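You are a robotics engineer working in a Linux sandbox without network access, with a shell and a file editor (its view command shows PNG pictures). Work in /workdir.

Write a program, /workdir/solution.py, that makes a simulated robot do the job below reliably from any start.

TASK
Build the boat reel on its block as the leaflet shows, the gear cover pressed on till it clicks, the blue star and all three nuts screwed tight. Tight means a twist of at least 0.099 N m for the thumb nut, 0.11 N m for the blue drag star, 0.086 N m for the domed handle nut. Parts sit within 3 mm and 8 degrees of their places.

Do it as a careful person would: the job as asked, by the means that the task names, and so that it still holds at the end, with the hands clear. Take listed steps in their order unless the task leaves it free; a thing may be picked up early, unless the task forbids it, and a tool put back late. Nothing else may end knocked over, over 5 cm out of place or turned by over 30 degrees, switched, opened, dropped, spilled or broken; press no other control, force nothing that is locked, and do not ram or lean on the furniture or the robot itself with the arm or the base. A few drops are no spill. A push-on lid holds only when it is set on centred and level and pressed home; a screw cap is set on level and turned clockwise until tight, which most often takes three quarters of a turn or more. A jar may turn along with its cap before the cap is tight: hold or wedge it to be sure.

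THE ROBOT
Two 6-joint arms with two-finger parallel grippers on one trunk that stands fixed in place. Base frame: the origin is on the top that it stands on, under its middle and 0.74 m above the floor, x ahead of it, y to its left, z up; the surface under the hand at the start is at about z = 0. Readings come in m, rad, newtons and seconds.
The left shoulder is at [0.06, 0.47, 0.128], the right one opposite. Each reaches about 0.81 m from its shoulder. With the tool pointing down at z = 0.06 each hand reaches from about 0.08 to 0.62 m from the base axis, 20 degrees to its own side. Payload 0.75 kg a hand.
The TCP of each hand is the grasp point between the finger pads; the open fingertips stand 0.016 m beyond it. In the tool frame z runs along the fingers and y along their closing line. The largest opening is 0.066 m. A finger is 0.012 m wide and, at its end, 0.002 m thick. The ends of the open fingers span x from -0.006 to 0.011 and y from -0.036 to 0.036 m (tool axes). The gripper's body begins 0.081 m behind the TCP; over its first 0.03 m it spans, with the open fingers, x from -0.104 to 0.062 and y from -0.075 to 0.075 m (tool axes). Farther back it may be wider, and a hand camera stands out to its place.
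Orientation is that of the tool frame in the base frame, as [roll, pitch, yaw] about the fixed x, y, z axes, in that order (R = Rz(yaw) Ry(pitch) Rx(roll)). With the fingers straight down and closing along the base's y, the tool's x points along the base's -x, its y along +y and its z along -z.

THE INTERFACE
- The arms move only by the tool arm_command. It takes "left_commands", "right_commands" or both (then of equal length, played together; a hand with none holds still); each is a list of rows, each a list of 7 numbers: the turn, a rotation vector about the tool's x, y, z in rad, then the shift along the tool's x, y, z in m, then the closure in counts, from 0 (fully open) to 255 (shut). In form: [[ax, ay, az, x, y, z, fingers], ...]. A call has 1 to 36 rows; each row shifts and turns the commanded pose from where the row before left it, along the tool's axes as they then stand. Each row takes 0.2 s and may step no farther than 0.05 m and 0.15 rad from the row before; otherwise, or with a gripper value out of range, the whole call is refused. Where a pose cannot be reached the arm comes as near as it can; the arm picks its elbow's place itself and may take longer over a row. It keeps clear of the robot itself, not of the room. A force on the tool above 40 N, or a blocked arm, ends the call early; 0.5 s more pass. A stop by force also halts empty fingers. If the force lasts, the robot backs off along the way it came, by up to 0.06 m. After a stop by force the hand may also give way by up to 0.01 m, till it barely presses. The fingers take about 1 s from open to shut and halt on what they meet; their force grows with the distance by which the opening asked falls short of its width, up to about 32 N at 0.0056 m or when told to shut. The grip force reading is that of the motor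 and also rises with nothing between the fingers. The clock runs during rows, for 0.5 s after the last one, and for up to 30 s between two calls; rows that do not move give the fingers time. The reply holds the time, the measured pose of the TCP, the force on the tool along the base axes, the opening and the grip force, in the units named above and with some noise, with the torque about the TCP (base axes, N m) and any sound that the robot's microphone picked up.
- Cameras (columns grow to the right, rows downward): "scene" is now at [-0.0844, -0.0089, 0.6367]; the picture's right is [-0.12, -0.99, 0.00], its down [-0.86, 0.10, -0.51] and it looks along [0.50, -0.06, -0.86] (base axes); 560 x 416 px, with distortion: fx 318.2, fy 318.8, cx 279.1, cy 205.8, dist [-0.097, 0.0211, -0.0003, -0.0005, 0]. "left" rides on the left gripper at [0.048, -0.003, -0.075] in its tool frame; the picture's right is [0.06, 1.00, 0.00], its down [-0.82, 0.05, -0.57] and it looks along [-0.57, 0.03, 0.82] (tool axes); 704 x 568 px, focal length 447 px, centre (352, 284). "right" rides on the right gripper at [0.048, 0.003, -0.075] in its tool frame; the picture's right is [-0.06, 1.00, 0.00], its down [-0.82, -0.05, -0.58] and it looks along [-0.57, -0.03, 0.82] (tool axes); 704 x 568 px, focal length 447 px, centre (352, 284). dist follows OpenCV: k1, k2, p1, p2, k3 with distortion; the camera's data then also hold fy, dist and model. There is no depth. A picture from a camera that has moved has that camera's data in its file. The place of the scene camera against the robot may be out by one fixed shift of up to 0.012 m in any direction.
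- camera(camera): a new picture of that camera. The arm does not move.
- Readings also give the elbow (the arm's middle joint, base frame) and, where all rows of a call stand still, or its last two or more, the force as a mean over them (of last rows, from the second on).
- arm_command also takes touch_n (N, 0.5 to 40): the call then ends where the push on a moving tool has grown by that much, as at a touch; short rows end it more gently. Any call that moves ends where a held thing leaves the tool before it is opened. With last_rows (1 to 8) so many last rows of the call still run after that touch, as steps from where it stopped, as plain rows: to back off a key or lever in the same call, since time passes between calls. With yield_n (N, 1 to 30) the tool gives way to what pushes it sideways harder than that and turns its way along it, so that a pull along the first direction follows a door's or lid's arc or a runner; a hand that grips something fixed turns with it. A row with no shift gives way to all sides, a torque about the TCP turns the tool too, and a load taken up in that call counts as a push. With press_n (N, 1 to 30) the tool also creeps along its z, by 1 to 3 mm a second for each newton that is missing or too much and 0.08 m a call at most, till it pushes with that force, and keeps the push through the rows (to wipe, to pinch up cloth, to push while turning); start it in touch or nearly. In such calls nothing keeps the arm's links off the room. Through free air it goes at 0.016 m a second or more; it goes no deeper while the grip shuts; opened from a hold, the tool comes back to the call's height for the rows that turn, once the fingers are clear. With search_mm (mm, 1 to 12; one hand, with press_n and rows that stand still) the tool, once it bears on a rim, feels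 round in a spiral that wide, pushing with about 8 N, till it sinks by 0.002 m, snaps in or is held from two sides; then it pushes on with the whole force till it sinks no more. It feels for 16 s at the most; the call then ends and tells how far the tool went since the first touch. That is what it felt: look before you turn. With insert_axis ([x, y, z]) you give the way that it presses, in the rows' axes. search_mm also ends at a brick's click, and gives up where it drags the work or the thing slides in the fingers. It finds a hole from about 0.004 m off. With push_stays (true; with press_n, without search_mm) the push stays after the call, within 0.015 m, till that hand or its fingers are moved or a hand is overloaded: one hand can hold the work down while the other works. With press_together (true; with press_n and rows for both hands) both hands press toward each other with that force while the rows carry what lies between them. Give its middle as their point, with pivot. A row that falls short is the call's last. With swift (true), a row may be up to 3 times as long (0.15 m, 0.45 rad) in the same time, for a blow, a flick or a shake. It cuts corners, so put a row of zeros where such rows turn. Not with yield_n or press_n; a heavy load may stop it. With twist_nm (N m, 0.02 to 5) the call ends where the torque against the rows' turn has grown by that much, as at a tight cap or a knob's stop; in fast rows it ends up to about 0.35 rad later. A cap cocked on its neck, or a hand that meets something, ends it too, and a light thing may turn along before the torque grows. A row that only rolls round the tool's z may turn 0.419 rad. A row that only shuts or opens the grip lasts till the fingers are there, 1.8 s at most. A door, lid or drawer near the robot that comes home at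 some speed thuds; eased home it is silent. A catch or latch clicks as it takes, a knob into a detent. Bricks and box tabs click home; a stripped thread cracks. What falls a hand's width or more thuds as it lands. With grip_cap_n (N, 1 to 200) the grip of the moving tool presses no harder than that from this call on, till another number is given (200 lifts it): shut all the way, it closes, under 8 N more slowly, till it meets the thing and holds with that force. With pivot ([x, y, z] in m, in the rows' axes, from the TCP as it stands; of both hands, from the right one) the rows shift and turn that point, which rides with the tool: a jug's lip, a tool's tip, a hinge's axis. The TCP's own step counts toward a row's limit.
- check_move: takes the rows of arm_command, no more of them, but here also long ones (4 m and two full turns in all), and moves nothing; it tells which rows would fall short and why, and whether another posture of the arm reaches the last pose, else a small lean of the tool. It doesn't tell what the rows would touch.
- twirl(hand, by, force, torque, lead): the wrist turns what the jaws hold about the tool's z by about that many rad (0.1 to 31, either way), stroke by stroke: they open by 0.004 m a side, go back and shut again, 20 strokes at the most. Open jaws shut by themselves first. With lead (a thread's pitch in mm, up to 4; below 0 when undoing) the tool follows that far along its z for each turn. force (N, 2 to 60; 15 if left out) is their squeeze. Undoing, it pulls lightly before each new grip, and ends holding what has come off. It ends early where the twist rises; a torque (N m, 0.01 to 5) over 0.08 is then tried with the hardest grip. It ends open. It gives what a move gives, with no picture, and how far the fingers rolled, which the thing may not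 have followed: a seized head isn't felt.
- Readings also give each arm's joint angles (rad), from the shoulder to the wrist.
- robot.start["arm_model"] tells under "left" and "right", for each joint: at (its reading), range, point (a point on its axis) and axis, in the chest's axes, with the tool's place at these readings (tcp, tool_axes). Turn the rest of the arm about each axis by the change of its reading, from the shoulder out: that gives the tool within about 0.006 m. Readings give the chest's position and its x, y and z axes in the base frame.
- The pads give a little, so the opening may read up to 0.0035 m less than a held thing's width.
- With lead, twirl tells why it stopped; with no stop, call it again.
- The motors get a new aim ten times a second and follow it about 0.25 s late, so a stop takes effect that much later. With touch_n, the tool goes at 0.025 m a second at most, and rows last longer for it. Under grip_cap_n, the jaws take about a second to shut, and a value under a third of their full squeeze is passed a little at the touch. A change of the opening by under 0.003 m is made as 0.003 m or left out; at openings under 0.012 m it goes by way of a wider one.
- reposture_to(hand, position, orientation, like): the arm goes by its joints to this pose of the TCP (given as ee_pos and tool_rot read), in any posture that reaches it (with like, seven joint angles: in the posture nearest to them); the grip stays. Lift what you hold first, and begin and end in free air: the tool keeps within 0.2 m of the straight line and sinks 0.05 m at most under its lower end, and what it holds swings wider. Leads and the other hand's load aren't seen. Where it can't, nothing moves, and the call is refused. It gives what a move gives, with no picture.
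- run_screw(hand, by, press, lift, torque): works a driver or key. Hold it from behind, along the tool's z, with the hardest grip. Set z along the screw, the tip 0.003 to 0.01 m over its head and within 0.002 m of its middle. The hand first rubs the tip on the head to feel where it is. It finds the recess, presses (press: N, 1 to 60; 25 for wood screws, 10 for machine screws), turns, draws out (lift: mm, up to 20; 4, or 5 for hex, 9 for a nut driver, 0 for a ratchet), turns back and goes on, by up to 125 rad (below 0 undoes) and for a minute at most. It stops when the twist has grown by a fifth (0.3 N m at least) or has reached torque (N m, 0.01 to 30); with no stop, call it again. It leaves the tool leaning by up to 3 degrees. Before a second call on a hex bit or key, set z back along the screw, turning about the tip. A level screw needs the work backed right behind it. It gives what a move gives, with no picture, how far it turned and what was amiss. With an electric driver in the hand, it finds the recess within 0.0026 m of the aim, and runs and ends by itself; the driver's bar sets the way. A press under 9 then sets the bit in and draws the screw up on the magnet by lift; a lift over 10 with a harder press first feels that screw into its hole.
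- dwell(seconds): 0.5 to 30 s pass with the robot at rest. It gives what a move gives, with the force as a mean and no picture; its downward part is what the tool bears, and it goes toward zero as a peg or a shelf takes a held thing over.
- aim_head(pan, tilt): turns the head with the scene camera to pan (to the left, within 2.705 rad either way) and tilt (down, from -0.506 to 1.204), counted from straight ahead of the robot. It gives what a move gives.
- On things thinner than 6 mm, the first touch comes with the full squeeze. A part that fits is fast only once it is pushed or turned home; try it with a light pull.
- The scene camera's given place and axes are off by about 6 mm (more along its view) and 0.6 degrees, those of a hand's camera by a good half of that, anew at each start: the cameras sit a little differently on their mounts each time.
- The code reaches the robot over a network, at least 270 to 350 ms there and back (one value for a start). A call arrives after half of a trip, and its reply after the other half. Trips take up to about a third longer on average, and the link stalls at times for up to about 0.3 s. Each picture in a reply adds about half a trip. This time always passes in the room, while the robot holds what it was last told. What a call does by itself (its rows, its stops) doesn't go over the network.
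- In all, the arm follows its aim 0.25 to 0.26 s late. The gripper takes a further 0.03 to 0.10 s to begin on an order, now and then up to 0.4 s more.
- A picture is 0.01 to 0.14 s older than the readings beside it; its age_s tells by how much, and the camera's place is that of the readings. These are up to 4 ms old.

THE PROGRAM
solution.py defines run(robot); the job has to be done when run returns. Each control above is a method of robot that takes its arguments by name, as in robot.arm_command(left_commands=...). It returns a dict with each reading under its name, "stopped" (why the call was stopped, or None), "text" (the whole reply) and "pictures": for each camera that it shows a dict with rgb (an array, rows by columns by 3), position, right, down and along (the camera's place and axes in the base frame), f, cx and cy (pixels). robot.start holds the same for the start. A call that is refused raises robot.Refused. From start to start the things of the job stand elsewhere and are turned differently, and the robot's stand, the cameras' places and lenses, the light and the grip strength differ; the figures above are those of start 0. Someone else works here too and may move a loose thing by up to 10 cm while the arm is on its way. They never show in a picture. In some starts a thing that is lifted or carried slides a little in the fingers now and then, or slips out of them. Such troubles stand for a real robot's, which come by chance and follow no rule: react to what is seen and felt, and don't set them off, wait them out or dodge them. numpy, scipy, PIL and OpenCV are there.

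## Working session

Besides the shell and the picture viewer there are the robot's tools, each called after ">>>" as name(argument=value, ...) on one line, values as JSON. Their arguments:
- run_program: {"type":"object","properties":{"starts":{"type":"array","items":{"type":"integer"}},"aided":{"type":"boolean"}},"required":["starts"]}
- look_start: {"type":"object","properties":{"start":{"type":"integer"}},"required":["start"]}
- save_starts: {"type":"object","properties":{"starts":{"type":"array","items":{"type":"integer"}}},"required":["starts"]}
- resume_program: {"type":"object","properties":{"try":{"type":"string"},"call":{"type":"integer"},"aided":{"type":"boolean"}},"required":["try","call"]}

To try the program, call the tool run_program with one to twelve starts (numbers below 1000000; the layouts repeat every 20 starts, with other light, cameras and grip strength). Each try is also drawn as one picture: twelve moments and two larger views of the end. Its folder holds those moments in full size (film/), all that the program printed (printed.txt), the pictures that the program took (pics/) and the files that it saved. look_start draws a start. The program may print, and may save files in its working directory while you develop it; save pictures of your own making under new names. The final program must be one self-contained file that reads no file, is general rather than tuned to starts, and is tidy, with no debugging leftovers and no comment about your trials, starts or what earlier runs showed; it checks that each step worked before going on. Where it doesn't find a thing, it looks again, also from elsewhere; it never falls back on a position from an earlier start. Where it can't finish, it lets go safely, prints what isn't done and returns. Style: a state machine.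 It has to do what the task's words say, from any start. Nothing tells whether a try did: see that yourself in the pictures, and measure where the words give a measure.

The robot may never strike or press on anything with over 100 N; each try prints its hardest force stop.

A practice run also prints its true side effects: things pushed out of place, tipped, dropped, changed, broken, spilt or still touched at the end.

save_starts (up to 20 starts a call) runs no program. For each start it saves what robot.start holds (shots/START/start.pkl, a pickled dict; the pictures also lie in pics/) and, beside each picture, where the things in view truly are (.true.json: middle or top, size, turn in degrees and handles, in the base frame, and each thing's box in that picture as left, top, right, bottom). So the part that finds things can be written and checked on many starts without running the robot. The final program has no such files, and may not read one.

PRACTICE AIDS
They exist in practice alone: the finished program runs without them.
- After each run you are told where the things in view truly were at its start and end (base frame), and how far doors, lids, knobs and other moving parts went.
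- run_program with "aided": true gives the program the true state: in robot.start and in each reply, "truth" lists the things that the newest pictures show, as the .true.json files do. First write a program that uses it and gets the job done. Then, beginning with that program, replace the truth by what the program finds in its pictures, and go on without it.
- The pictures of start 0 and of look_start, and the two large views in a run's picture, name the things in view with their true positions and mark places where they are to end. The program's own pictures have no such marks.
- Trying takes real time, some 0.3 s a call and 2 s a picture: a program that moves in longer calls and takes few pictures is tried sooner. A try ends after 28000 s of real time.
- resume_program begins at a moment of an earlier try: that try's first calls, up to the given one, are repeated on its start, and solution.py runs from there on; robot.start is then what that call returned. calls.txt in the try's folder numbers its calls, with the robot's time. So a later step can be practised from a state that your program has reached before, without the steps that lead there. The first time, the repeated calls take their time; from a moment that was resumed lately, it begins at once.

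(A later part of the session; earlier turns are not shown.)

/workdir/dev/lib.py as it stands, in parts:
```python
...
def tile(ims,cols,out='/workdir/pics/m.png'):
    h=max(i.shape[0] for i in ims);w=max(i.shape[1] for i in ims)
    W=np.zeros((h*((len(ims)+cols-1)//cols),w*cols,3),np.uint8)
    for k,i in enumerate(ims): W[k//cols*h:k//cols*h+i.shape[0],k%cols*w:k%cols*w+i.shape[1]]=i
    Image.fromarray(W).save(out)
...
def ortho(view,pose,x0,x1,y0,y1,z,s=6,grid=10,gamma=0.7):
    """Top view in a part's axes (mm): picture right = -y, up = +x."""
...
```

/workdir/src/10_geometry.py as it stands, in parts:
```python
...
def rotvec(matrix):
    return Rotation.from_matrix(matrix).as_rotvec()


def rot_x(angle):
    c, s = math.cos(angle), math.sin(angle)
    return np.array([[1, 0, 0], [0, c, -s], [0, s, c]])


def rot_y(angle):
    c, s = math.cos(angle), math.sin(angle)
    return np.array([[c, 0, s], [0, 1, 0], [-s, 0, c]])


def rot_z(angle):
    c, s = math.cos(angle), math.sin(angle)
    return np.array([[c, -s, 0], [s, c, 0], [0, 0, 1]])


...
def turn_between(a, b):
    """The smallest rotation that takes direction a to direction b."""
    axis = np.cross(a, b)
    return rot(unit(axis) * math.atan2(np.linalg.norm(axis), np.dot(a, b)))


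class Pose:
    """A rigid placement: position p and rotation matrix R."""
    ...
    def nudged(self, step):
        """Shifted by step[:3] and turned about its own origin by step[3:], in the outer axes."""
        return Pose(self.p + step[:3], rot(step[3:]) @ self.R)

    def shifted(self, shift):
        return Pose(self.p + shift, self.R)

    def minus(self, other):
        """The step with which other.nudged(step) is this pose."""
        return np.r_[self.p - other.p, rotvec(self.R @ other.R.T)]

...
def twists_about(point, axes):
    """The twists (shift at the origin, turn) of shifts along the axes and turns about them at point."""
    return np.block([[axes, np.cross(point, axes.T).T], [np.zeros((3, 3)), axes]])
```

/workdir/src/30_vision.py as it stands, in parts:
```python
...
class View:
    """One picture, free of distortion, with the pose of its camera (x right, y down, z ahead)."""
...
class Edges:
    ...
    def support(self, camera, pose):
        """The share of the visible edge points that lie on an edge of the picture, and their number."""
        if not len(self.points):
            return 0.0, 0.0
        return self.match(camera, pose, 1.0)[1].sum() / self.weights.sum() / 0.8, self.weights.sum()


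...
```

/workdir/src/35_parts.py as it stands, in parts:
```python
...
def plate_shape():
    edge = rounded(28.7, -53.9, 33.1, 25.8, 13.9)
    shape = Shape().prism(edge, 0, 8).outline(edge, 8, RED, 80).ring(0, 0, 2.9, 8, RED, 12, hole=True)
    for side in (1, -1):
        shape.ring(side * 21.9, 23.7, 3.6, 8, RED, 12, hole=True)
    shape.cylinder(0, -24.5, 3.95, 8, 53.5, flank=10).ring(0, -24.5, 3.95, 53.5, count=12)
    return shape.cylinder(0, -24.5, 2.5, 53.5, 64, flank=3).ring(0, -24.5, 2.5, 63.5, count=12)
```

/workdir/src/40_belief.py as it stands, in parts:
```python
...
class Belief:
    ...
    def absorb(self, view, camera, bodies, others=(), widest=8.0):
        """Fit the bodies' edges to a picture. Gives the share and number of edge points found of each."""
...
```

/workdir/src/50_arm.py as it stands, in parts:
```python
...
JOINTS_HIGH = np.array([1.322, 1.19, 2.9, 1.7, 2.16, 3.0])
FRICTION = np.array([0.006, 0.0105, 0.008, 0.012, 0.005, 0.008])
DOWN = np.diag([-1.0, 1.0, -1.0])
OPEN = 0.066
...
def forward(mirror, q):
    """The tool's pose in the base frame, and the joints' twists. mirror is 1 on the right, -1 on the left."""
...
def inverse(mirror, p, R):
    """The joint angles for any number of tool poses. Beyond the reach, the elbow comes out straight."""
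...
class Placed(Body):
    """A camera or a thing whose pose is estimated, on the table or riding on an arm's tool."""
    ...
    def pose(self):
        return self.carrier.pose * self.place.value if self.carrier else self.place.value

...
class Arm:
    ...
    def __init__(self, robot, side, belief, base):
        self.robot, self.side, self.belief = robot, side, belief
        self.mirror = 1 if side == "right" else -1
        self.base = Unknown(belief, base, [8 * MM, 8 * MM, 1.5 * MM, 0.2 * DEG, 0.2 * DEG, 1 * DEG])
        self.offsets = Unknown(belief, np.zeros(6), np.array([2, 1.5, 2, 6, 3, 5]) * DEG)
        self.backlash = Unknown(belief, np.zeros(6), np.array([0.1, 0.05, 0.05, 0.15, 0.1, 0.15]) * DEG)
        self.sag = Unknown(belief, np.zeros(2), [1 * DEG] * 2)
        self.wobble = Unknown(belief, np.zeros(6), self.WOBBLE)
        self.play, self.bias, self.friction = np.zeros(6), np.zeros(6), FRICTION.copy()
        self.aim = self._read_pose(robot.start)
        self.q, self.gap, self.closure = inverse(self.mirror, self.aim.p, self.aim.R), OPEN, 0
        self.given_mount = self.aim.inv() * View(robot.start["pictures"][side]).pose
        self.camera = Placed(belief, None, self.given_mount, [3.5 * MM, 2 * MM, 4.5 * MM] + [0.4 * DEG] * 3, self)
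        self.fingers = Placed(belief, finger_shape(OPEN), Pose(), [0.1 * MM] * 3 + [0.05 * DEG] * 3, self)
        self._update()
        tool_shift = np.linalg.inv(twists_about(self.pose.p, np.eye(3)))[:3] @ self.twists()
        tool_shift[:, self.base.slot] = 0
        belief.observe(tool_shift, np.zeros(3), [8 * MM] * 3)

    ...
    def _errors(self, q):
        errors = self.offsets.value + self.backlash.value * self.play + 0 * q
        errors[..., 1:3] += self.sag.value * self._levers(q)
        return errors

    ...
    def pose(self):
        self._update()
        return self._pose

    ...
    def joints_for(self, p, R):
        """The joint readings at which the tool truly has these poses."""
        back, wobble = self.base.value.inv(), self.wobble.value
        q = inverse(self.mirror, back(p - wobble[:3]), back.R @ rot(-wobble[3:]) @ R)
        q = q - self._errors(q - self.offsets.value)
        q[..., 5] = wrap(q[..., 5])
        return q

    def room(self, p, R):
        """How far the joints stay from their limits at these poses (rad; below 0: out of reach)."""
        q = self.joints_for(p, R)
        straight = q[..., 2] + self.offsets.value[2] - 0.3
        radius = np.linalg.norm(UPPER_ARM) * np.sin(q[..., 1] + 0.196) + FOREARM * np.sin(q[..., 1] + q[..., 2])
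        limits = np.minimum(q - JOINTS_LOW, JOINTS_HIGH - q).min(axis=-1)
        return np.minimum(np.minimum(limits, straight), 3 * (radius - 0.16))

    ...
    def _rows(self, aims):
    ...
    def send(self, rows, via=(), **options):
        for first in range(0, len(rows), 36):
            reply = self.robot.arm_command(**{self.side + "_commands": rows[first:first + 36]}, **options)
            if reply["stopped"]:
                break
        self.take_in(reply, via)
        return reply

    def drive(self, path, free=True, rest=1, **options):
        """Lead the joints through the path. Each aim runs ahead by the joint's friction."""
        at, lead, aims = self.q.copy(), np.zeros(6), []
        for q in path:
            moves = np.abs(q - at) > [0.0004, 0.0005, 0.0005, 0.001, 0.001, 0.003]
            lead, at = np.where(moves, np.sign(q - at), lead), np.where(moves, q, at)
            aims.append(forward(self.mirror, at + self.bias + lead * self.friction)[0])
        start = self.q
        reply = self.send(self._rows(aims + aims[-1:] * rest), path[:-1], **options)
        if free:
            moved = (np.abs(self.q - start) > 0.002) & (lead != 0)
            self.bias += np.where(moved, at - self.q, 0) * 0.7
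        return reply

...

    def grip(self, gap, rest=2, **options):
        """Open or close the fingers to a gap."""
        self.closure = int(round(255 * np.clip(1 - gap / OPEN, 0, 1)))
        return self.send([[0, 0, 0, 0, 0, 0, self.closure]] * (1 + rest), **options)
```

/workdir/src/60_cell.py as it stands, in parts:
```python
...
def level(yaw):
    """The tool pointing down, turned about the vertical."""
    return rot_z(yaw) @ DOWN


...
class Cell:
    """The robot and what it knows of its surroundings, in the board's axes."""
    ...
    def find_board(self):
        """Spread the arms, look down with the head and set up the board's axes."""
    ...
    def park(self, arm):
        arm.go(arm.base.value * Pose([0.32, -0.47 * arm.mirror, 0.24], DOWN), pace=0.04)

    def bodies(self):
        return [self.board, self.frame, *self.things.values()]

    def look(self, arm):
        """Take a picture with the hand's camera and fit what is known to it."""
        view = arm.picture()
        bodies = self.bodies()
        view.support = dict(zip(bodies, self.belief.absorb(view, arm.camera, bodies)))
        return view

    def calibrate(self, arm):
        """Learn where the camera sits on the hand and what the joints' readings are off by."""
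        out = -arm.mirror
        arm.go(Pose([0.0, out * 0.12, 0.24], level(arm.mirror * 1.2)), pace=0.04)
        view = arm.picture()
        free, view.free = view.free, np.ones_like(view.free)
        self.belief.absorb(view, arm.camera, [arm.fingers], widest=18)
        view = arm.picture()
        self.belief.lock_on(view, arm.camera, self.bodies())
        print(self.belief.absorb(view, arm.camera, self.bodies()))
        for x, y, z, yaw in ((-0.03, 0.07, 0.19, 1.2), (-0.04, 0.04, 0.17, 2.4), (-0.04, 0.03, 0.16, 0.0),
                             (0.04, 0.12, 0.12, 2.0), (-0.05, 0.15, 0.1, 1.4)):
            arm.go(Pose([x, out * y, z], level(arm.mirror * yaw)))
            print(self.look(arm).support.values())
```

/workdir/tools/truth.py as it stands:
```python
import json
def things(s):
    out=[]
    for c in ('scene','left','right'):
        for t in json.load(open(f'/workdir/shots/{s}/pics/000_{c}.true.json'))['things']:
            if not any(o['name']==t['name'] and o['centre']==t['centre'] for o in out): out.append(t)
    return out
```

View /workdir/pics/m.png

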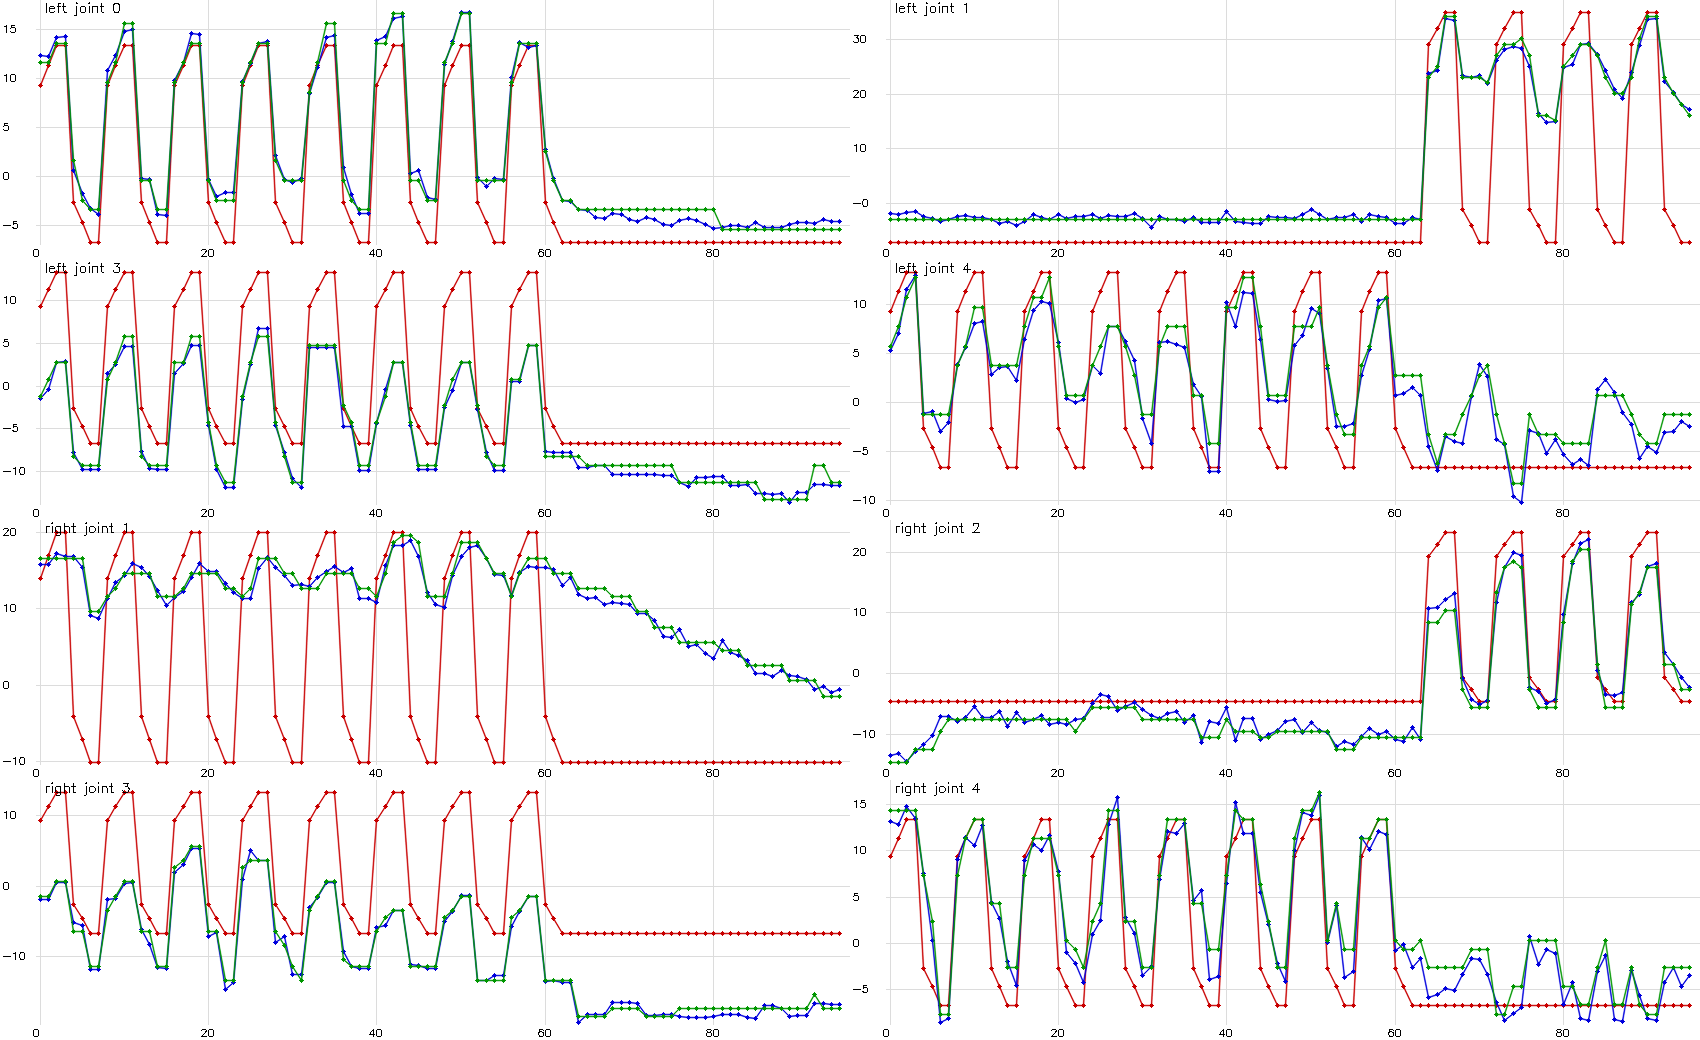

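```bash
cd /workdir; python - <<'EOF'
p='/workdir/src/50_arm.py'; s=open(p).read()
a=s.index('    def drive(self'); b=s.index('    def grip(self')
s=s[:a]+'''    def drive(self, path, free=True, **options):
        """Lead the joints through the path. Each aim runs ahead by the joint's friction.

        In free air, what is left over at the end goes into the estimates of friction and sag.
        """
        at, lead, aims = self.q.copy(), np.zeros(6), []
        for q in path:
            moves = np.abs(q - at) > [0.0006, 0.0005, 0.0006, 0.0008, 0.0008, 0.003]
            lead, at = np.where(moves, np.sign(q - at), lead), np.where(moves, q, at)
            aims.append(forward(self.mirror, at + self.bias + lead * self.friction)[0])
        reply = self.send(self._rows(aims + aims[-1:]), path[:-1], **options)
        if free:
            left = np.clip(at - self.q, -0.02, 0.02)
            self.bias += 0.5 * left
            self.friction = np.clip(self.friction + 0.15 * left * lead, 0.0005, 0.025)
        return reply

    def learn_friction(self):
        """Rock all joints slowly to and fro, and see how far each trails its aim."""
        middle, trails = inverse(self.mirror, self.aim.p, self.aim.R) - [0.03, 0.02, 0, 0, 0, 0], []
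        for side in (1, -1, 1, -1):
            swing = side * np.array([0.015, 0.025, 0.02, 0.03, 0.02, 0.025])
            self.send(self._rows([forward(self.mirror, middle + share * swing)[0] for share in np.linspace(0, 1, 8)]))
            trails.append(middle + swing - self.q)
        self.bias = np.mean(trails, axis=0)
        self.friction = np.maximum(np.mean(trails[::2], axis=0) - self.bias, 0.001)

    def line(self, start, goal, pace, ease):
        """Joint readings along a straight line, from the readings start to the tool pose goal."""
        first = (self.base.value * forward(self.mirror, start + self._errors(start))[0]).nudged(self.wobble.value)
        end = self.joints_for(goal.p, goal.R)
        swing = rotvec(turn_between(first.R[:, 2], goal.R[:, 2]))
        count = math.ceil(max(np.linalg.norm(goal.p - first.p) / pace, np.linalg.norm(swing) / (3 * pace),
                              abs(end[5] - start[5]) / 0.14, 1e-6))
        shares = np.arange(1, count + 1) / count
        if ease:
            shares = np.r_[shares[:-1], 1 - np.array([0.5, 0.22, 0.08, 0.02, 0]) / count]
        path = self.joints_for(first.p + shares[:, None] * (goal.p - first.p),
                               np.array([rot(swing * share) @ first.R for share in shares]))
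        path[:, 5] = start[5] + shares * (end[5] - start[5])
        return list(path)

    def go(self, *goals, pace=0.03, **options):
        """Move the tool in straight lines through the poses."""
        path = [self.q]
        for goal in goals:
            path += self.line(path[-1], goal, pace, goal is goals[-1])
        return self.drive(path[1:], **options)

    def edge(self, shift, turn=0.0, point=(0, 0, 0), **options):
        """Shift a point of the tool a little and roll the tool, by the shoulder and the wrist alone."""
        joints = twists_about(self.base.value.p, self.base.value.R) @ self._joint_twists
        speeds = np.linalg.inv(twists_about(self.pose(point), np.eye(3))) @ joints
        used, step = [1, 3, 4, 5], np.zeros(6)
        step[used] = np.linalg.solve(np.vstack([speeds[:3], speeds[5]])[:, used], np.r_[shift, turn])
        step[5] *= abs(step[5]) > 0.008
        count = max(3, math.ceil(np.linalg.norm(shift) / (2 * MM)))
        return self.drive([self.q + step * (k + 1) / count for k in range(count)], **options)

    def settle(self, goal, point=(0, 0, 0), within=0.4 * MM, tries=6):
        """Correct what friction has left over, till a point of the tool is where it would be at goal."""
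        for _ in range(tries):
            shift, turn = goal(point) - self.pose(point), goal.minus(self.pose)[3:]
            if np.linalg.norm(shift) > 5 * MM or np.linalg.norm(turn[:2]) > 1.8 * DEG:
                self.go(goal)
            elif np.linalg.norm(shift[:2]) > within or abs(shift[2]) > 2 * within or abs(turn[2]) > 0.8 * DEG:
                self.edge(shift, turn[2], point)
            else:
                return True
        return False

'''+s[b:]
s=s.replace("FRICTION = np.array([0.006, 0.0105, 0.008, 0.012, 0.005, 0.008])\n","").replace("FRICTION.copy()","np.full(6, 0.003)")
open(p,'w').write(s)
p='/workdir/src/60_cell.py'; s=open(p).read()
s=s.replace("        print(self.belief.absorb(view, arm.camera, self.bodies()))\n","        self.belief.absorb(view, arm.camera, self.bodies())\n")
s=s.replace("            print(self.look(arm).support.values())\n","            self.look(arm)\n            if z == 0.19:\n                arm.learn_friction()\n")
open(p,'w').write(s)
EOF
cat > dev/x1.py <<'EOF'
def setup(robot):
    cell=Cell(robot); v=cell.find_board()
    cell.things['plate']=Placed(cell.belief,plate_shape(),Pose([0,.1895,.021]),[1*MM,1*MM,.3*MM,.1*DEG,.1*DEG,1*DEG])
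    return cell
def explore(robot):
    cell=setup(robot)
    rng=np.random.default_rng(1)
    for arm in cell.arms.values():
        cell.calibrate(arm)
        print(arm.side,'offsets',arm.offsets.value/DEG,'mount',arm.camera.place.value.minus(arm.given_mount)*([1e3]*3+[1/DEG]*3),'fric',arm.friction*1e3,'bias',arm.bias*1e3)
        for k in range(10):
            if k%2==0: R=level(arm.mirror*rng.uniform(-0.5,3.3))
            g=Pose(np.array([-.04,-.02*arm.mirror,.145])+rng.uniform(-1,1,3)*[.008,.01,.006],R)
            if k%2==0: arm.go(Pose(arm.pose.p*[1,1,0]+[0,0,.16],arm.pose.R),g.shifted([0,0,.02]))
            arm.go(g); e0=arm.pose.minus(g)[:3]*1e3; n=robot.n; ok=arm.settle(g); n=robot.n-n
            b=arm.pose; view=cell.look(arm); seen=arm.pose.minus(b)*([1e3]*3+[1/DEG]*3); b=arm.pose
            arm.edge([0,0,-.008]); d1=(arm.pose.p-b.p)*1e3; b=arm.pose; cell.look(arm)
            print(k,'first',e0,'settle',n,ok,'seen',seen,'down',d1,'seen',(arm.pose.p-b.p)*1e3)
        print('fric',arm.friction*1e3,'bias',arm.bias*1e3,'offsets',arm.offsets.value/DEG,'backlash',arm.backlash.value/DEG,'sag',arm.sag.value/DEG,arm.base.value.p*1e3)
        arm.go(arm.pose.shifted([0,0,.05])); cell.park(arm)
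EOF
```

```text
(no output)
```

>>> run_program(starts=[2,3])

```text
start 2: the program ran to its end; ended at 329 s after 189 calls; force stops 0; side effects: none; picture: runs/010_start2/film.png
truly, at the start (base frame, m): spool with yellow line middle [0.113, 0.278, 0.026], turned -108.0 degrees; side plate middle [0.29, 0.178, 0.053], turned -90.0 degrees; steel pinion middle [0.356, -0.069, 0.021], turned -148.0 degrees; brass main gear middle [0.38, 0.17, 0.019], turned -90.0 degrees; black drag disc middle [0.375, 0.085, 0.023], turned -90.0 degrees; steel drag disc middle [0.375, 0.0, 0.023], turned -90.0 degrees; brass spacer sleeve middle [0.303, -0.262, 0.022], turned -141.0 degrees; crank handle middle [0.37, -0.15, 0.034], turned -90.0 degrees; thumb nut middle [0.234, 0.274, 0.022], turned -179.0 degrees; thumb nut middle [0.423, 0.152, 0.022], turned -40.0 degrees; black gear cover middle [0.213, -0.305, 0.011], turned 161.0 degrees; blue drag star middle [0.19, -0.196, 0.026], turned -90.0 degrees; domed handle nut middle [0.122, -0.196, 0.007], turned 45.0 degrees; boat reel frame middle [0.23, -0.008, 0.061], turned -90.0 degrees; boat reel board middle [0.29, 0.0, 0.013], turned -90.0 degrees; boat reel leaflet middle [0.572, 0.016, 0.133], turned -89.0 degrees
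truly, at the end (base frame, m): spool with yellow line middle [0.113, 0.278, 0.026], turned -108.0 degrees; side plate middle [0.29, 0.178, 0.053], turned -90.0 degrees; steel pinion middle [0.356, -0.069, 0.021], turned -148.0 degrees; brass main gear middle [0.38, 0.17, 0.019], turned -90.0 degrees; black drag disc middle [0.375, 0.085, 0.023], turned -90.0 degrees; steel drag disc middle [0.375, 0.0, 0.023], turned -90.0 degrees; brass spacer sleeve middle [0.303, -0.262, 0.022], turned -141.0 degrees; crank handle middle [0.37, -0.15, 0.034], turned -90.0 degrees; thumb nut middle [0.234, 0.274, 0.022], turned -179.0 degrees; thumb nut middle [0.423, 0.152, 0.022], turned -40.0 degrees; black gear cover middle [0.213, -0.305, 0.011], turned 161.0 degrees; blue drag star middle [0.19, -0.196, 0.026], turned -90.0 degrees; domed handle nut middle [0.122, -0.196, 0.007], turned 45.0 degrees

start 3: the program ran to its end; ended at 348 s after 199 calls; force stops 0; side effects: none; picture: runs/010_start3/film.png
truly, at the start (base frame, m): spool with yellow line middle [0.141, 0.334, 0.02], turned 88.0 degrees; side plate middle [0.24, 0.178, 0.053], turned -90.0 degrees; steel pinion middle [0.3, 0.049, 0.021], turned 58.0 degrees; brass main gear middle [0.33, 0.17, 0.019], turned -90.0 degrees; black drag disc middle [0.325, 0.085, 0.023], turned -90.0 degrees; steel drag disc middle [0.325, 0.0, 0.023], turned -90.0 degrees; brass spacer sleeve middle [0.169, 0.085, 0.022], turned 119.0 degrees; crank handle middle [0.32, -0.15, 0.034], turned -90.0 degrees; thumb nut middle [0.072, -0.122, 0.008], turned -120.0 degrees; thumb nut middle [0.12, 0.303, 0.008], turned -149.0 degrees; black gear cover middle [0.263, -0.303, 0.018], turned 103.0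 degrees; blue drag star middle [0.14, -0.196, 0.026], turned -90.0 degrees; domed handle nut middle [0.093, -0.078, 0.021], turned -177.0 degrees; boat reel leaflet middle [0.518, -0.056, 0.133], turned -93.0 degrees
truly, at the end (base frame, m): spool with yellow line middle [0.141, 0.334, 0.02], turned 88.0 degrees; side plate middle [0.24, 0.178, 0.053], turned -90.0 degrees; steel pinion middle [0.3, 0.049, 0.021], turned 58.0 degrees; brass main gear middle [0.33, 0.17, 0.019], turned -90.0 degrees; black drag disc middle [0.325, 0.085, 0.023], turned -90.0 degrees; steel drag disc middle [0.325, 0.0, 0.023], turned -90.0 degrees; brass spacer sleeve middle [0.169, 0.085, 0.022], turned 119.0 degrees; crank handle middle [0.32, -0.15, 0.034], turned -90.0 degrees; thumb nut middle [0.072, -0.122, 0.008], turned -120.0 degrees; thumb nut middle [0.12, 0.303, 0.008], turned -149.0 degrees; black gear cover middle [0.263, -0.303, 0.018], turned 103.0 degrees; blue drag star middle [0.14, -0.196, 0.026], turned -90.0 degrees; domed handle nut middle [0.093, -0.078, 0.021], turned -177.0 degrees
```

```bash
cd /workdir; cat runs/010*/log.txt | cut -c1-230
```

```text
left offsets [-1.26 -0.47  1.41  1.7   1.58 -0.93] mount [-3.31 -1.28  6.71 -0.03  0.05 -0.46] fric [ 0.81 11.25  2.1   3.78  3.89  2.39] bias [-0.25 -4.34  0.67  5.96  4.02 -0.62]
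0 first [-0.65 -0.71  0.05] settle 4 True seen [ 0.24  1.33  0.06 -0.08  0.11 -0.09] down [ 0.21 -0.65 -7.07] seen [ 0.04  0.46 -0.14]
1 first [ 0.4   0.5  -2.92] settle 5 True seen [ 0.3   0.79  0.48  0.07 -0.07 -0.06] down [-0.16  0.18 -3.55] seen [ 0.14 -0.11  0.16]
2 first [-0.55 -0.95 -1.29] settle 3 True seen [ 1.23  0.97  0.16 -0.02 -0.13  0.11] down [ 0.13 -0.29 -6.1 ] seen [-0.03  0.2  -0.42]
3 first [-0.   -0.51  0.59] settle 1 True seen [ 0.12  0.28  0.12  0.   -0.02 -0.01] down [ 0.05  0.01 -8.04] seen [ 0.04 -0.02  0.1 ]
4 first [ 0.41 -0.52 -0.52] settle 2 True seen [-0.27 -0.01  0.24 -0.14  0.08 -0.08] down [-0.05 -0.3  -6.62] seen [ 0.1   0.07 -0.23]
5 first [ 1.1   1.09 -0.98] settle 6 False seen [ 0.01  0.23  0.17 -0.01 -0.05  0.03] down [ 0.05 -0.39 -8.66] seen [ 0.07  0.01 -0.13]
6 first [-0.3  -0.37 -1.66] settle 3 True seen [ 0.4   0.28  0.13  0.02 -0.03 -0.04] down [-0.07  0.11 -6.81] seen [-0.09  0.28  0.15]
7 first [-0.44  1.21 -2.08] settle 2 True seen [ 0.07  0.35  0.05 -0.02 -0.01  0.02] down [ 0.22 -0.37 -6.89] seen [ 0.07 -0.03 -0.05]
8 first [ 0.27 -1.72  0.37] settle 2 True seen [ 0.11  0.21 -0.09  0.03  0.01 -0.02] down [ 1.01 -0.1  -5.41] seen [0.06 0.   0.14]
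9 first [ 1.14  0.29 -0.06] settle 1 True seen [-0.07 -0.14 -0.06  0.02  0.   -0.05] down [-0.04 -0.35 -6.88] seen [0.04 0.14 0.1 ]
fric [ 1.85 14.06  3.65  1.15  2.01  2.13] bias [-0.12 -5.9  -4.51  4.81  6.1   2.36] offsets [-1.17 -0.77  1.84  1.79  1.54 -0.79] backlash [-0.02  0.02  0.   -0.03 -0.01 -0.02] sag [-0.3   1.73] [-285.36    0.54   -1.36]
right offsets [ 2.33 -0.26  1.92 -7.93 -1.13  2.08] mount [-1.44  0.31 -5.98  0.44 -0.36  0.08] fric [ 1.34 10.87  5.08  2.76  4.61  2.44] bias [ 0.82  0.98 -2.02  4.97  1.31  0.93]
0 first [ 0.44  1.14 -0.92] settle 6 False seen [ 0.77 -0.78  0.44  0.05 -0.04  0.1 ] down [-0.48  0.9  -4.96] seen [ 0.25 -0.18 -0.64]
1 first [-1.34 -0.35 -1.33] settle 6 False seen [ 0.06 -0.43 -0.03 -0.03  0.05  0.03] down [-0.48 -0.98 -7.54] seen [ 0.25  0.01 -0.18]
2 first [ 0.46 -0.42  1.09] settle 1 True seen [-0.36 -0.65 -0.18  0.03  0.24  0.19] down [ 0.54  0.97 -8.15] seen [-0.1  -0.08 -0.09]
3 first [-1.99  1.67 -4.72] settle 5 True seen [-0.28 -0.01 -0.2  -0.04  0.05 -0.01] down [-0.68  0.23 -4.76] seen [ 0.14 -0.02 -0.2 ]
4 first [-0.21  0.06  0.54] settle 0 True seen [ 0.39 -0.45  0.14 -0.05 -0.11  0.07] down [-0.45 -0.49 -7.61] seen [ 0.18  0.02 -0.01]
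5 first [ 1.37  0.14 -0.41] settle 3 True seen [0.07 0.04 0.15 0.04 0.04 0.03] down [-0.17 -0.45 -8.06] seen [ 0.03 -0.04  0.07]
6 first [ 0.49 -0.23 -0.56] settle 4 True seen [ 0.22 -0.53 -0.03  0.05  0.01  0.08] down [-0.2  -0.49 -6.83] seen [ 0.12 -0.19 -0.14]
7 first [0.07 0.07 0.76] settle 0 True seen [ 0.34 -0.13  0.11  0.04 -0.06 -0.03] down [ 0.35 -0.14 -7.77] seen [ 0.13 -0.12  0.1 ]
8 first [-0.7   0.3   0.18] settle 1 True seen [-0.03 -0.34  0.09 -0.    0.07  0.07] down [ 0.01  0.4  -8.44] seen [ 0.21 -0.17  0.1 ]
9 first [ 2.31 -0.57 -0.9 ] settle 2 True seen [-0.07 -0.37 -0.09 -0.02  0.02  0.03] down [-0.27 -0.42 -6.21] seen [-0.11  0.03  0.03]
fric [ 1.56 13.81  6.18  0.95  2.98  3.86] bias [  0.32   1.8  -11.04   6.04   4.    -3.53] offsets [ 2.2   0.05  1.39 -7.69 -0.91  1.6 ] backlash [ 0.03  0.   -0.01  0.02  0.    0.  ] sag [-0.69  2.09] [-290.44    9.01   -1.55]
left offsets [ 0.04 -0.08  0.02  0.57  1.12  8.58] mount [-2.76 -1.17  3.52  0.05 -0.18  0.06] fric [ 2.97 11.28  4.    2.03  3.69  3.34] bias [ -0.41 -13.77   7.94  11.53  -4.34  -3.24]
0 first [ 0.51 -0.84  0.38] settle 2 True seen [ 0.18 -0.07  0.39 -0.02 -0.02 -0.01] down [-0.27  0.91 -7.86] seen [-0.09 -0.12  0.19]
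1 first [ 0.96 -0.26 -2.28] settle 2 True seen [-0.23  0.01  0.12  0.    0.04 -0.  ] down [-0.11  0.11 -7.35] seen [ 0.01 -0.09  0.25]
2 first [-0.86 -0.69  1.29] settle 2 True seen [ 0.08 -0.05  0.15  0.    0.01 -0.04] down [-0.2   0.35 -6.67] seen [ 0.03 -0.03 -0.14]
3 first [-0.27 -1.13 -2.28] settle 4 True seen [-0.06 -0.18  0.35 -0.1  -0.02 -0.01] down [-0.18 -0.04 -6.31] seen [ 0.    0.15 -0.19]
4 first [-0.83  0.58 -0.3 ] settle 5 True seen [ 0.01 -0.11  0.03 -0.01 -0.08  0.01] down [ 0.28  0.34 -5.47] seen [-0.14 -0.06  0.02]
5 first [ 0.67  1.42 -2.46] settle 4 True seen [-0.3  -0.14  0.15 -0.03  0.03 -0.03] down [ 0.05  0.35 -8.28] seen [-0.15  0.03 -0.03]
6 first [ 0.4   0.88 -0.41] settle 6 False seen [ 0.23  0.05  0.2   0.01 -0.07  0.08] down [ 0.35 -0.58 -7.41] seen [-0.17  0.11  0.01]
7 first [-0.41  0.4  -1.27] settle 5 True seen [-0.17 -0.13 -0.12  0.02  0.05 -0.06] down [-0.29  0.91 -7.97] seen [ 0.06 -0.14  0.01]
8 first [0.34 0.9  0.96] settle 5 True seen [-0.15 -0.18  0.11  0.07 -0.05  0.05] down [-0.14 -0.06 -9.36] seen [-0.04  0.04 -0.06]
9 first [ 0.31 -0.61  1.25] settle 3 True seen [-0.   -0.46  0.01 -0.05  0.   -0.03] down [-0.04 -0.44 -6.56] seen [-0.02  0.13 -0.08]
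fric [ 2.48 14.3   7.51  1.4   3.48  2.74] bias [  2.16 -15.67   3.89  11.4   -6.21  -1.94] offsets [ 0.05 -0.12  0.06  0.54  1.09  8.58] backlash [-0.   -0.   -0.   -0.03  0.01 -0.02] sag [-0.12 -0.5 ] [-234.14    2.36    0.45]
right offsets [ 0.66 -0.52  1.68 -0.72 -1.61  0.21] mount [ 3.41 -0.72 -4.29 -0.02 -0.21 -0.08] fric [ 3.33 11.68  5.32  1.25  4.15  4.72] bias [ -2.94 -14.04  -2.56  15.58   4.5   -7.7 ]
0 first [ 2.78 -0.69 -1.57] settle 5 True seen [-0.93 -0.2  -1.6  -0.11 -0.03  0.09] down [-0.55  0.33 -5.95] seen [ 0.32 -0.12 -0.38]
1 first [-0.9   0.37 -2.33] settle 2 True seen [ 0.11 -0.08  0.05  0.03 -0.03  0.03] down [-0.26  0.04 -7.1 ] seen [ 0.08 -0.15  0.11]
2 first [-0.08 -0.39  0.72] settle 3 True seen [-0.12 -0.48 -0.05 -0.05 -0.01 -0.05] down [-0.33  0.29 -6.93] seen [ 0.14 -0.    0.  ]
3 first [-1.04  0.11  0.69] settle 3 True seen [ 0.15 -0.13 -0.09 -0.01 -0.02 -0.05] down [  0.18  -0.29 -10.32] seen [-0.16  0.16  0.14]
4 first [-0.22  0.4   1.3 ] settle 6 False seen [ 0.34 -0.24 -0.3  -0.13 -0.07  0.06] down [ 0.42 -0.02 -5.53] seen [-0.04 -0.01 -0.05]
5 first [ 0.25  0.29 -1.6 ] settle 1 True seen [-0.08  0.19  0.08  0.03  0.01  0.03] down [ 0.01  0.18 -6.4 ] seen [ 0.1   0.08 -0.04]
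6 first [ 0.47 -0.27  0.1 ] settle 1 True seen [ 0.15 -0.2  -0.29 -0.04 -0.02 -0.06] down [ 0.29  0.27 -6.81] seen [-0.09 -0.04  0.03]
7 first [ 0.75 -0.08 -0.46] settle 3 True seen [ 0.17  0.03  0.11 -0.01 -0.04  0.05] down [-0.15 -0.33 -8.54] seen [-0.01 -0.01  0.  ]
8 first [ 0.18 -0.52 -0.17] settle 4 True seen [ 0.09 -0.28  0.13 -0.01  0.01 -0.03] down [-0.16  0.64 -8.51] seen [ 0.1  -0.04  0.15]
9 first [ 0.23 -0.8  -0.44] settle 1 True seen [-0.03  0.02  0.17  0.    0.   -0.05] down [-0.02  0.25 -7.77] seen [-0.05 -0.16 -0.07]
fric [ 2.55 13.19  6.99  2.27  3.21  3.93] bias [ -2.43 -18.84  -7.46  16.08   4.52  -4.6 ] offsets [ 0.55  0.35  0.77 -0.6  -1.51 -0.03] backlash [-0.01  0.02 -0.02 -0.03 -0.04  0.  ] sag [-1.1   1.18] [-237.52   -0.06    1.81]
```

```bash
cd /workdir; cat >> dev/x1.py <<'EOF'
def explore(robot):
    cell=Cell(robot); b=cell.belief
    arms={s:Arm(robot,s,b,Pose()) for s in ('left','right')}
    for a in arms.values(): cell.park(a)
    robot.aim_head(pan=-0.2,tilt=0.9)
    a=arms['right']; out=[]
    R0=rot_x(1.35)@level(math.pi/2)
    for roll in (0,math.pi/2,-math.pi/2):
        a.go(Pose([0.2,0.0,0.27],R0@rot_z(roll)))
        p=robot.camera(camera='scene')['pictures']['scene']; out.append((p,a.pose.p,a.pose.R))
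    pickle.dump(out,open('grip.pkl','wb'))
EOF
```

```text
(no output)
```

>>> run_program(starts=[0])

```text
start 0: the program ran to its end; ended at 28 s after 9 calls; force stops 0; side effects: none; picture: runs/011_start0/film.png
truly, at the start (base frame, m): spool with yellow line middle [0.159, 0.206, 0.034], turned 8.0 degrees; side plate middle [0.29, 0.128, 0.053], turned -90.0 degrees; steel pinion middle [0.379, -0.131, 0.021], turned 68.0 degrees; brass main gear middle [0.38, 0.12, 0.019], turned -90.0 degrees; black drag disc middle [0.375, 0.035, 0.023], turned -90.0 degrees; steel drag disc middle [0.375, -0.05, 0.023], turned -90.0 degrees; brass spacer sleeve middle [0.324, -0.324, 0.022], turned -74.0 degrees; crank handle middle [0.37, -0.2, 0.034], turned -90.0 degrees; thumb nut middle [0.305, 0.257, 0.008], turned -80.0 degrees; thumb nut middle [0.265, 0.275, 0.008], turned -56.0 degrees; black gear cover middle [0.267, -0.337, 0.021], turned -90.0 degrees; blue drag star middle [0.19, -0.246, 0.026], turned -90.0 degrees; domed handle nut middle [0.1, -0.223, 0.007], turned -4.0 degrees; boat reel frame middle [0.23, -0.058, 0.061], turned -90.0 degrees; boat reel board middle [0.29, -0.05, 0.013], turned -90.0 degrees; boat reel leaflet middle [0.56, -0.033, 0.133], turned -88.0 degrees
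truly, at the end (base frame, m): spool with yellow line middle [0.159, 0.206, 0.034], turned 8.0 degrees; side plate middle [0.29, 0.128, 0.053], turned -90.0 degrees; steel pinion middle [0.379, -0.131, 0.021], turned 68.0 degrees; brass main gear middle [0.38, 0.12, 0.019], turned -90.0 degrees; black drag disc middle [0.375, 0.035, 0.023], turned -90.0 degrees; steel drag disc middle [0.375, -0.05, 0.023], turned -90.0 degrees; brass spacer sleeve middle [0.324, -0.324, 0.022], turned -74.0 degrees; crank handle middle [0.37, -0.2, 0.034], turned -90.0 degrees; thumb nut middle [0.305, 0.257, 0.008], turned -80.0 degrees; thumb nut middle [0.265, 0.275, 0.008], turned -56.0 degrees; black gear cover middle [0.267, -0.337, 0.021], turned -90.0 degrees; blue drag star middle [0.19, -0.246, 0.026], turned -90.0 degrees; domed handle nut middle [0.1, -0.223, 0.007], turned -4.0 degrees; boat reel frame middle [0.23, -0.058, 0.061], turned -90.0 degrees; boat reel board middle [0.29, -0.05, 0.013], turned -90.0 degrees; boat reel leaflet middle [0.56, -0.033, 0.133], turned -88.0 degrees
```

```bash
cd /workdir; cat > /tmp/t.py <<'EOF'
import sys; sys.path.insert(0,'/workdir/dev')
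from lib import *
out=pickle.load(open(sorted(glob.glob('runs/*/grip.pkl'))[-1],'rb')); ims=[]
for k,(p,tp,tR) in enumerate(out):
    v=View(p); T=Pose(tp,tR); print(T.inv()(v.pose.p))
    # plane coordinates: "x" of ortho = lateral, "y" = tool z
    P=T*Pose(R=np.array([[0,0,1],[1,0,0],[0,1,0]]) if k==0 else np.array([[1,0,0],[0,0,-1],[0,1,0]]))
    ims.append(ortho(v,P,-130,130,-260,40,0,s=2.1,grid=20,gamma=0.55))
tile(ims,3)
EOF
python /tmp/t.py
```

```text
[-0.37  0.27 -0.1 ]
[ 0.27  0.37 -0.1 ]
[-0.27 -0.37 -0.1 ]
```

View /workdir/pics/m.png

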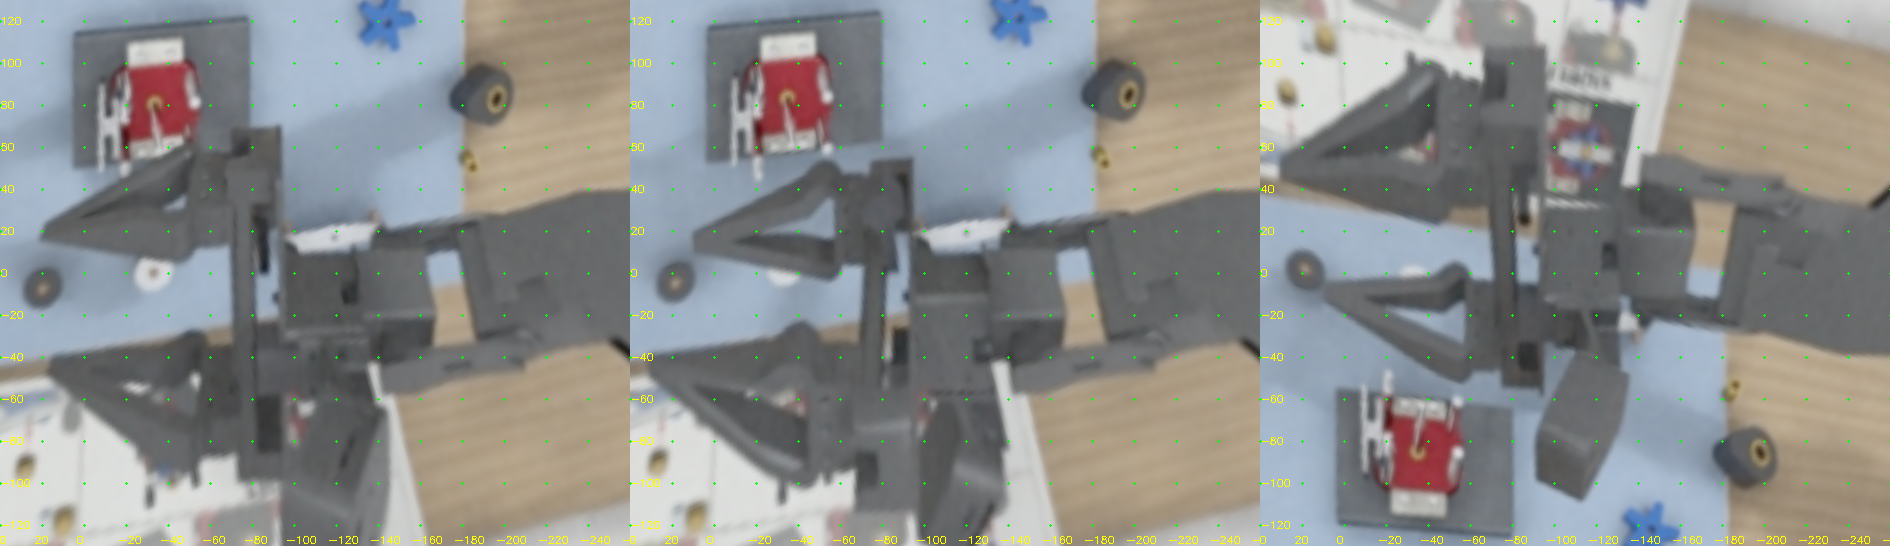

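```bash
cd /workdir; cat > /tmp/t.py <<'EOF'
import sys; sys.path.insert(0,'/workdir/tools')
from truth import things
for s in range(20):
    T=things(s); out=[]
    for t in T:
        n=t['name']
        k={'spool with yellow line':'spool','steel pinion':'pin','brass spacer sleeve':'slv','thumb nut':'nut','black gear cover':'cov','domed handle nut':'dom','boat reel leaflet':'leaf','steel drag disc':'B'}.get(n)
        if k=='B': out.insert(0,'B(%d,%d)'%(t['centre'][0]*1e3-85,t['centre'][1]*1e3))
        elif k: out.append('%s(%d,%d,%d%s)'%(k,*[round(c*1e3) for c in t['centre']],' t%d'%t['tilt'] if t['tilt']>2 and k!='leaf' else ''))
    print(s,' '.join(out))
EOF
python /tmp/t.py
cat > dev/x1.py <<'EOF'
def setup(robot):
    cell=Cell(robot); v=cell.find_board(); cell.scene=v
    cell.things['plate']=Placed(cell.belief,plate_shape(),Pose([0,.1895,.021]),[1*MM,1*MM,.3*MM,.1*DEG,.1*DEG,1*DEG])
    return cell
def true_things(robot):
    T=robot.camera(camera='scene')['truth']
    T=T['things'] if isinstance(T,dict) else T
    B=np.array([t for t in T if t['name']=='boat reel board'][0]['centre'])*[1,1,0]
    return [dict(t,centre=np.array(t['centre'])-B) for t in T]
def explore(robot):
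    cell=setup(robot); T=true_things(robot); out=[]
    for arm in cell.arms.values():
        cell.calibrate(arm)
        arm.go(Pose(arm.pose.p*[1,1,0]+[0,0,.2],arm.pose.R))
        for t in sorted(T,key=lambda t:t['centre'][1]):
            c=t['centre']
            if t['name'].startswith('boat') or (c[1]>0.01)!=(arm.side=='left') or c[0]>0.13: continue
            top=t['foot_top_z'][1]; n=0
            far=np.abs(c[:2]-[-.06,0]).max()>0.125 and np.abs(c[:2]-[0,.165]).max()>0.1
            for yaw,lean in ((0.1,0),(1.6,0.45 if far else 0),(3.1,0),(-1.2,0)):
                for tilt in (0,.15,.3,.45):
                    R=rot_y(tilt)@level(arm.mirror*yaw)@rot_y(-lean)
                    g=Pose(c*[1,1,0]+[0,0,top]-R[:,2]*(0.045 if far else 0.06),R)
                    if arm.room(g.p,g.R)>0.01 and arm.room(g.p+[0,0,.05],g.R)>0.01: break
                else: continue
                if not far and g.p[2]<0.1: g.p[2]=0.1
                h=max(g.p[2]+0.02,0.13)
                arm.go(Pose([*arm.pose.p[:2],h],arm.pose.R),Pose([*g.p[:2],h],g.R),g)
                view=cell.look(arm); out.append((t,arm.side,robot.n,(view.pose.p,view.pose.R),view.free))
        arm.go(Pose(arm.pose.p*[1,1,0]+[0,0,.15],arm.pose.R)); cell.park(arm)
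        pickle.dump(out,open('views.pkl','wb'))
EOF
```

```text
0 B(290,-50) spool(159,206,34) pin(379,-131,21) slv(324,-324,22) nut(305,257,8) nut(265,275,8) cov(267,-337,21 t22) dom(100,-223,7) leaf(560,-33,133)
1 B(290,50) spool(269,352,26 t18) pin(339,32,21) slv(238,-244,8) nut(336,335,7 t90) nut(435,295,22) cov(375,-216,25) dom(300,-248,7) leaf(565,49,133)
2 B(290,0) spool(113,278,26 t18) pin(356,-69,21) slv(303,-262,22) nut(234,274,22) nut(423,152,22) cov(213,-305,11) dom(122,-196,7) leaf(572,16,133)
3 B(240,0) spool(141,334,20) pin(300,49,21) slv(169,85,22) nut(72,-122,8) nut(120,303,8 t180) cov(263,-303,18 t14) dom(93,-78,21) leaf(518,-56,133)
4 B(240,0) spool(62,232,20) pin(362,102,21) slv(95,150,22) nut(210,321,8) nut(423,40,8 t180) cov(171,-283,22 t25) dom(91,-26,21)
5 B(290,-50) spool(234,262,20) pin(412,-86,21) slv(272,-231,22) nut(300,215,22) nut(426,76,22) cov(96,-220,11) dom(428,-219,21) leaf(561,-103,133)
6 B(240,50) spool(145,175,34) pin(285,107,21) slv(267,-246,8) nut(276,309,22) nut(80,319,7 t90) cov(61,-182,18 t14) dom(213,-237,7) leaf(510,-1,133)
7 B(240,0) spool(111,158,34) pin(289,37,21) slv(85,-285,7 t90) nut(338,249,22) nut(74,272,8) cov(277,-295,19 t18) dom(219,-137,21) leaf(518,56,133)
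8 B(240,50) spool(45,-122,20) pin(255,150,21) slv(114,-195,22) nut(366,102,22) nut(59,273,8 t180) cov(374,-132,25) dom(248,-115,21) leaf(520,47,133)
9 B(240,0) spool(356,252,34) pin(360,49,21) slv(351,-218,22) nut(124,314,8) nut(201,297,8) cov(135,-288,20 t22) dom(197,-320,7) leaf(525,-61,133)
10 B(240,50) spool(108,193,34) pin(365,-26,21) slv(94,-49,22) nut(249,348,7 t90) nut(371,153,22) cov(120,-241,20 t22) dom(226,-98,21) leaf(510,25,133)
11 B(240,0) spool(133,336,20) pin(271,-48,21) slv(53,-142,8) nut(171,264,22) nut(236,264,22) cov(166,-342,11) dom(193,-111,21) leaf(527,44,133)
12 B(240,0) spool(124,303,20) pin(266,12,21) slv(366,-224,22) nut(246,286,7 t90) nut(335,218,22) cov(257,-287,21 t21) dom(162,-292,7) leaf(521,-61,133)
13 B(240,0) spool(119,318,20) pin(279,72,21) slv(397,-97,8) nut(137,157,22) nut(377,120,22) cov(217,-332,11) dom(153,-342,7) leaf(529,-17,133)
14 B(240,50) spool(259,352,26 t18) pin(308,93,21) slv(162,138,22) nut(61,295,8) nut(383,299,22) cov(149,-270,11) dom(303,-219,21)
15 B(240,0) spool(162,246,34) pin(329,-75,21) slv(253,-227,22) nut(75,198,8) nut(98,290,8) cov(158,-319,11) dom(362,-162,21) leaf(523,-67,133)
16 B(240,0) spool(55,227,20) pin(279,97,21) slv(383,-188,22) nut(319,242,22) nut(299,210,22) cov(293,-289,20 t23) dom(266,-122,21) leaf(528,34,133)
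17 B(290,-50) spool(219,265,20) pin(302,-44,21) slv(422,-279,22) nut(152,9,22) nut(158,181,22) cov(321,-365,11) dom(331,-269,21) leaf(574,-28,133)
18 B(240,0) spool(162,272,34) pin(343,-69,21) slv(321,-222,22) nut(103,77,22) nut(138,214,22) cov(51,-175,11) dom(400,-33,7) leaf(520,0,133)
19 B(340,0) spool(459,234,34) pin(420,-60,21) slv(194,-65,22) nut(314,304,8) nut(180,164,7 t90) cov(388,-302,18 t15) dom(284,-140,21) leaf(610,-6,133)
```

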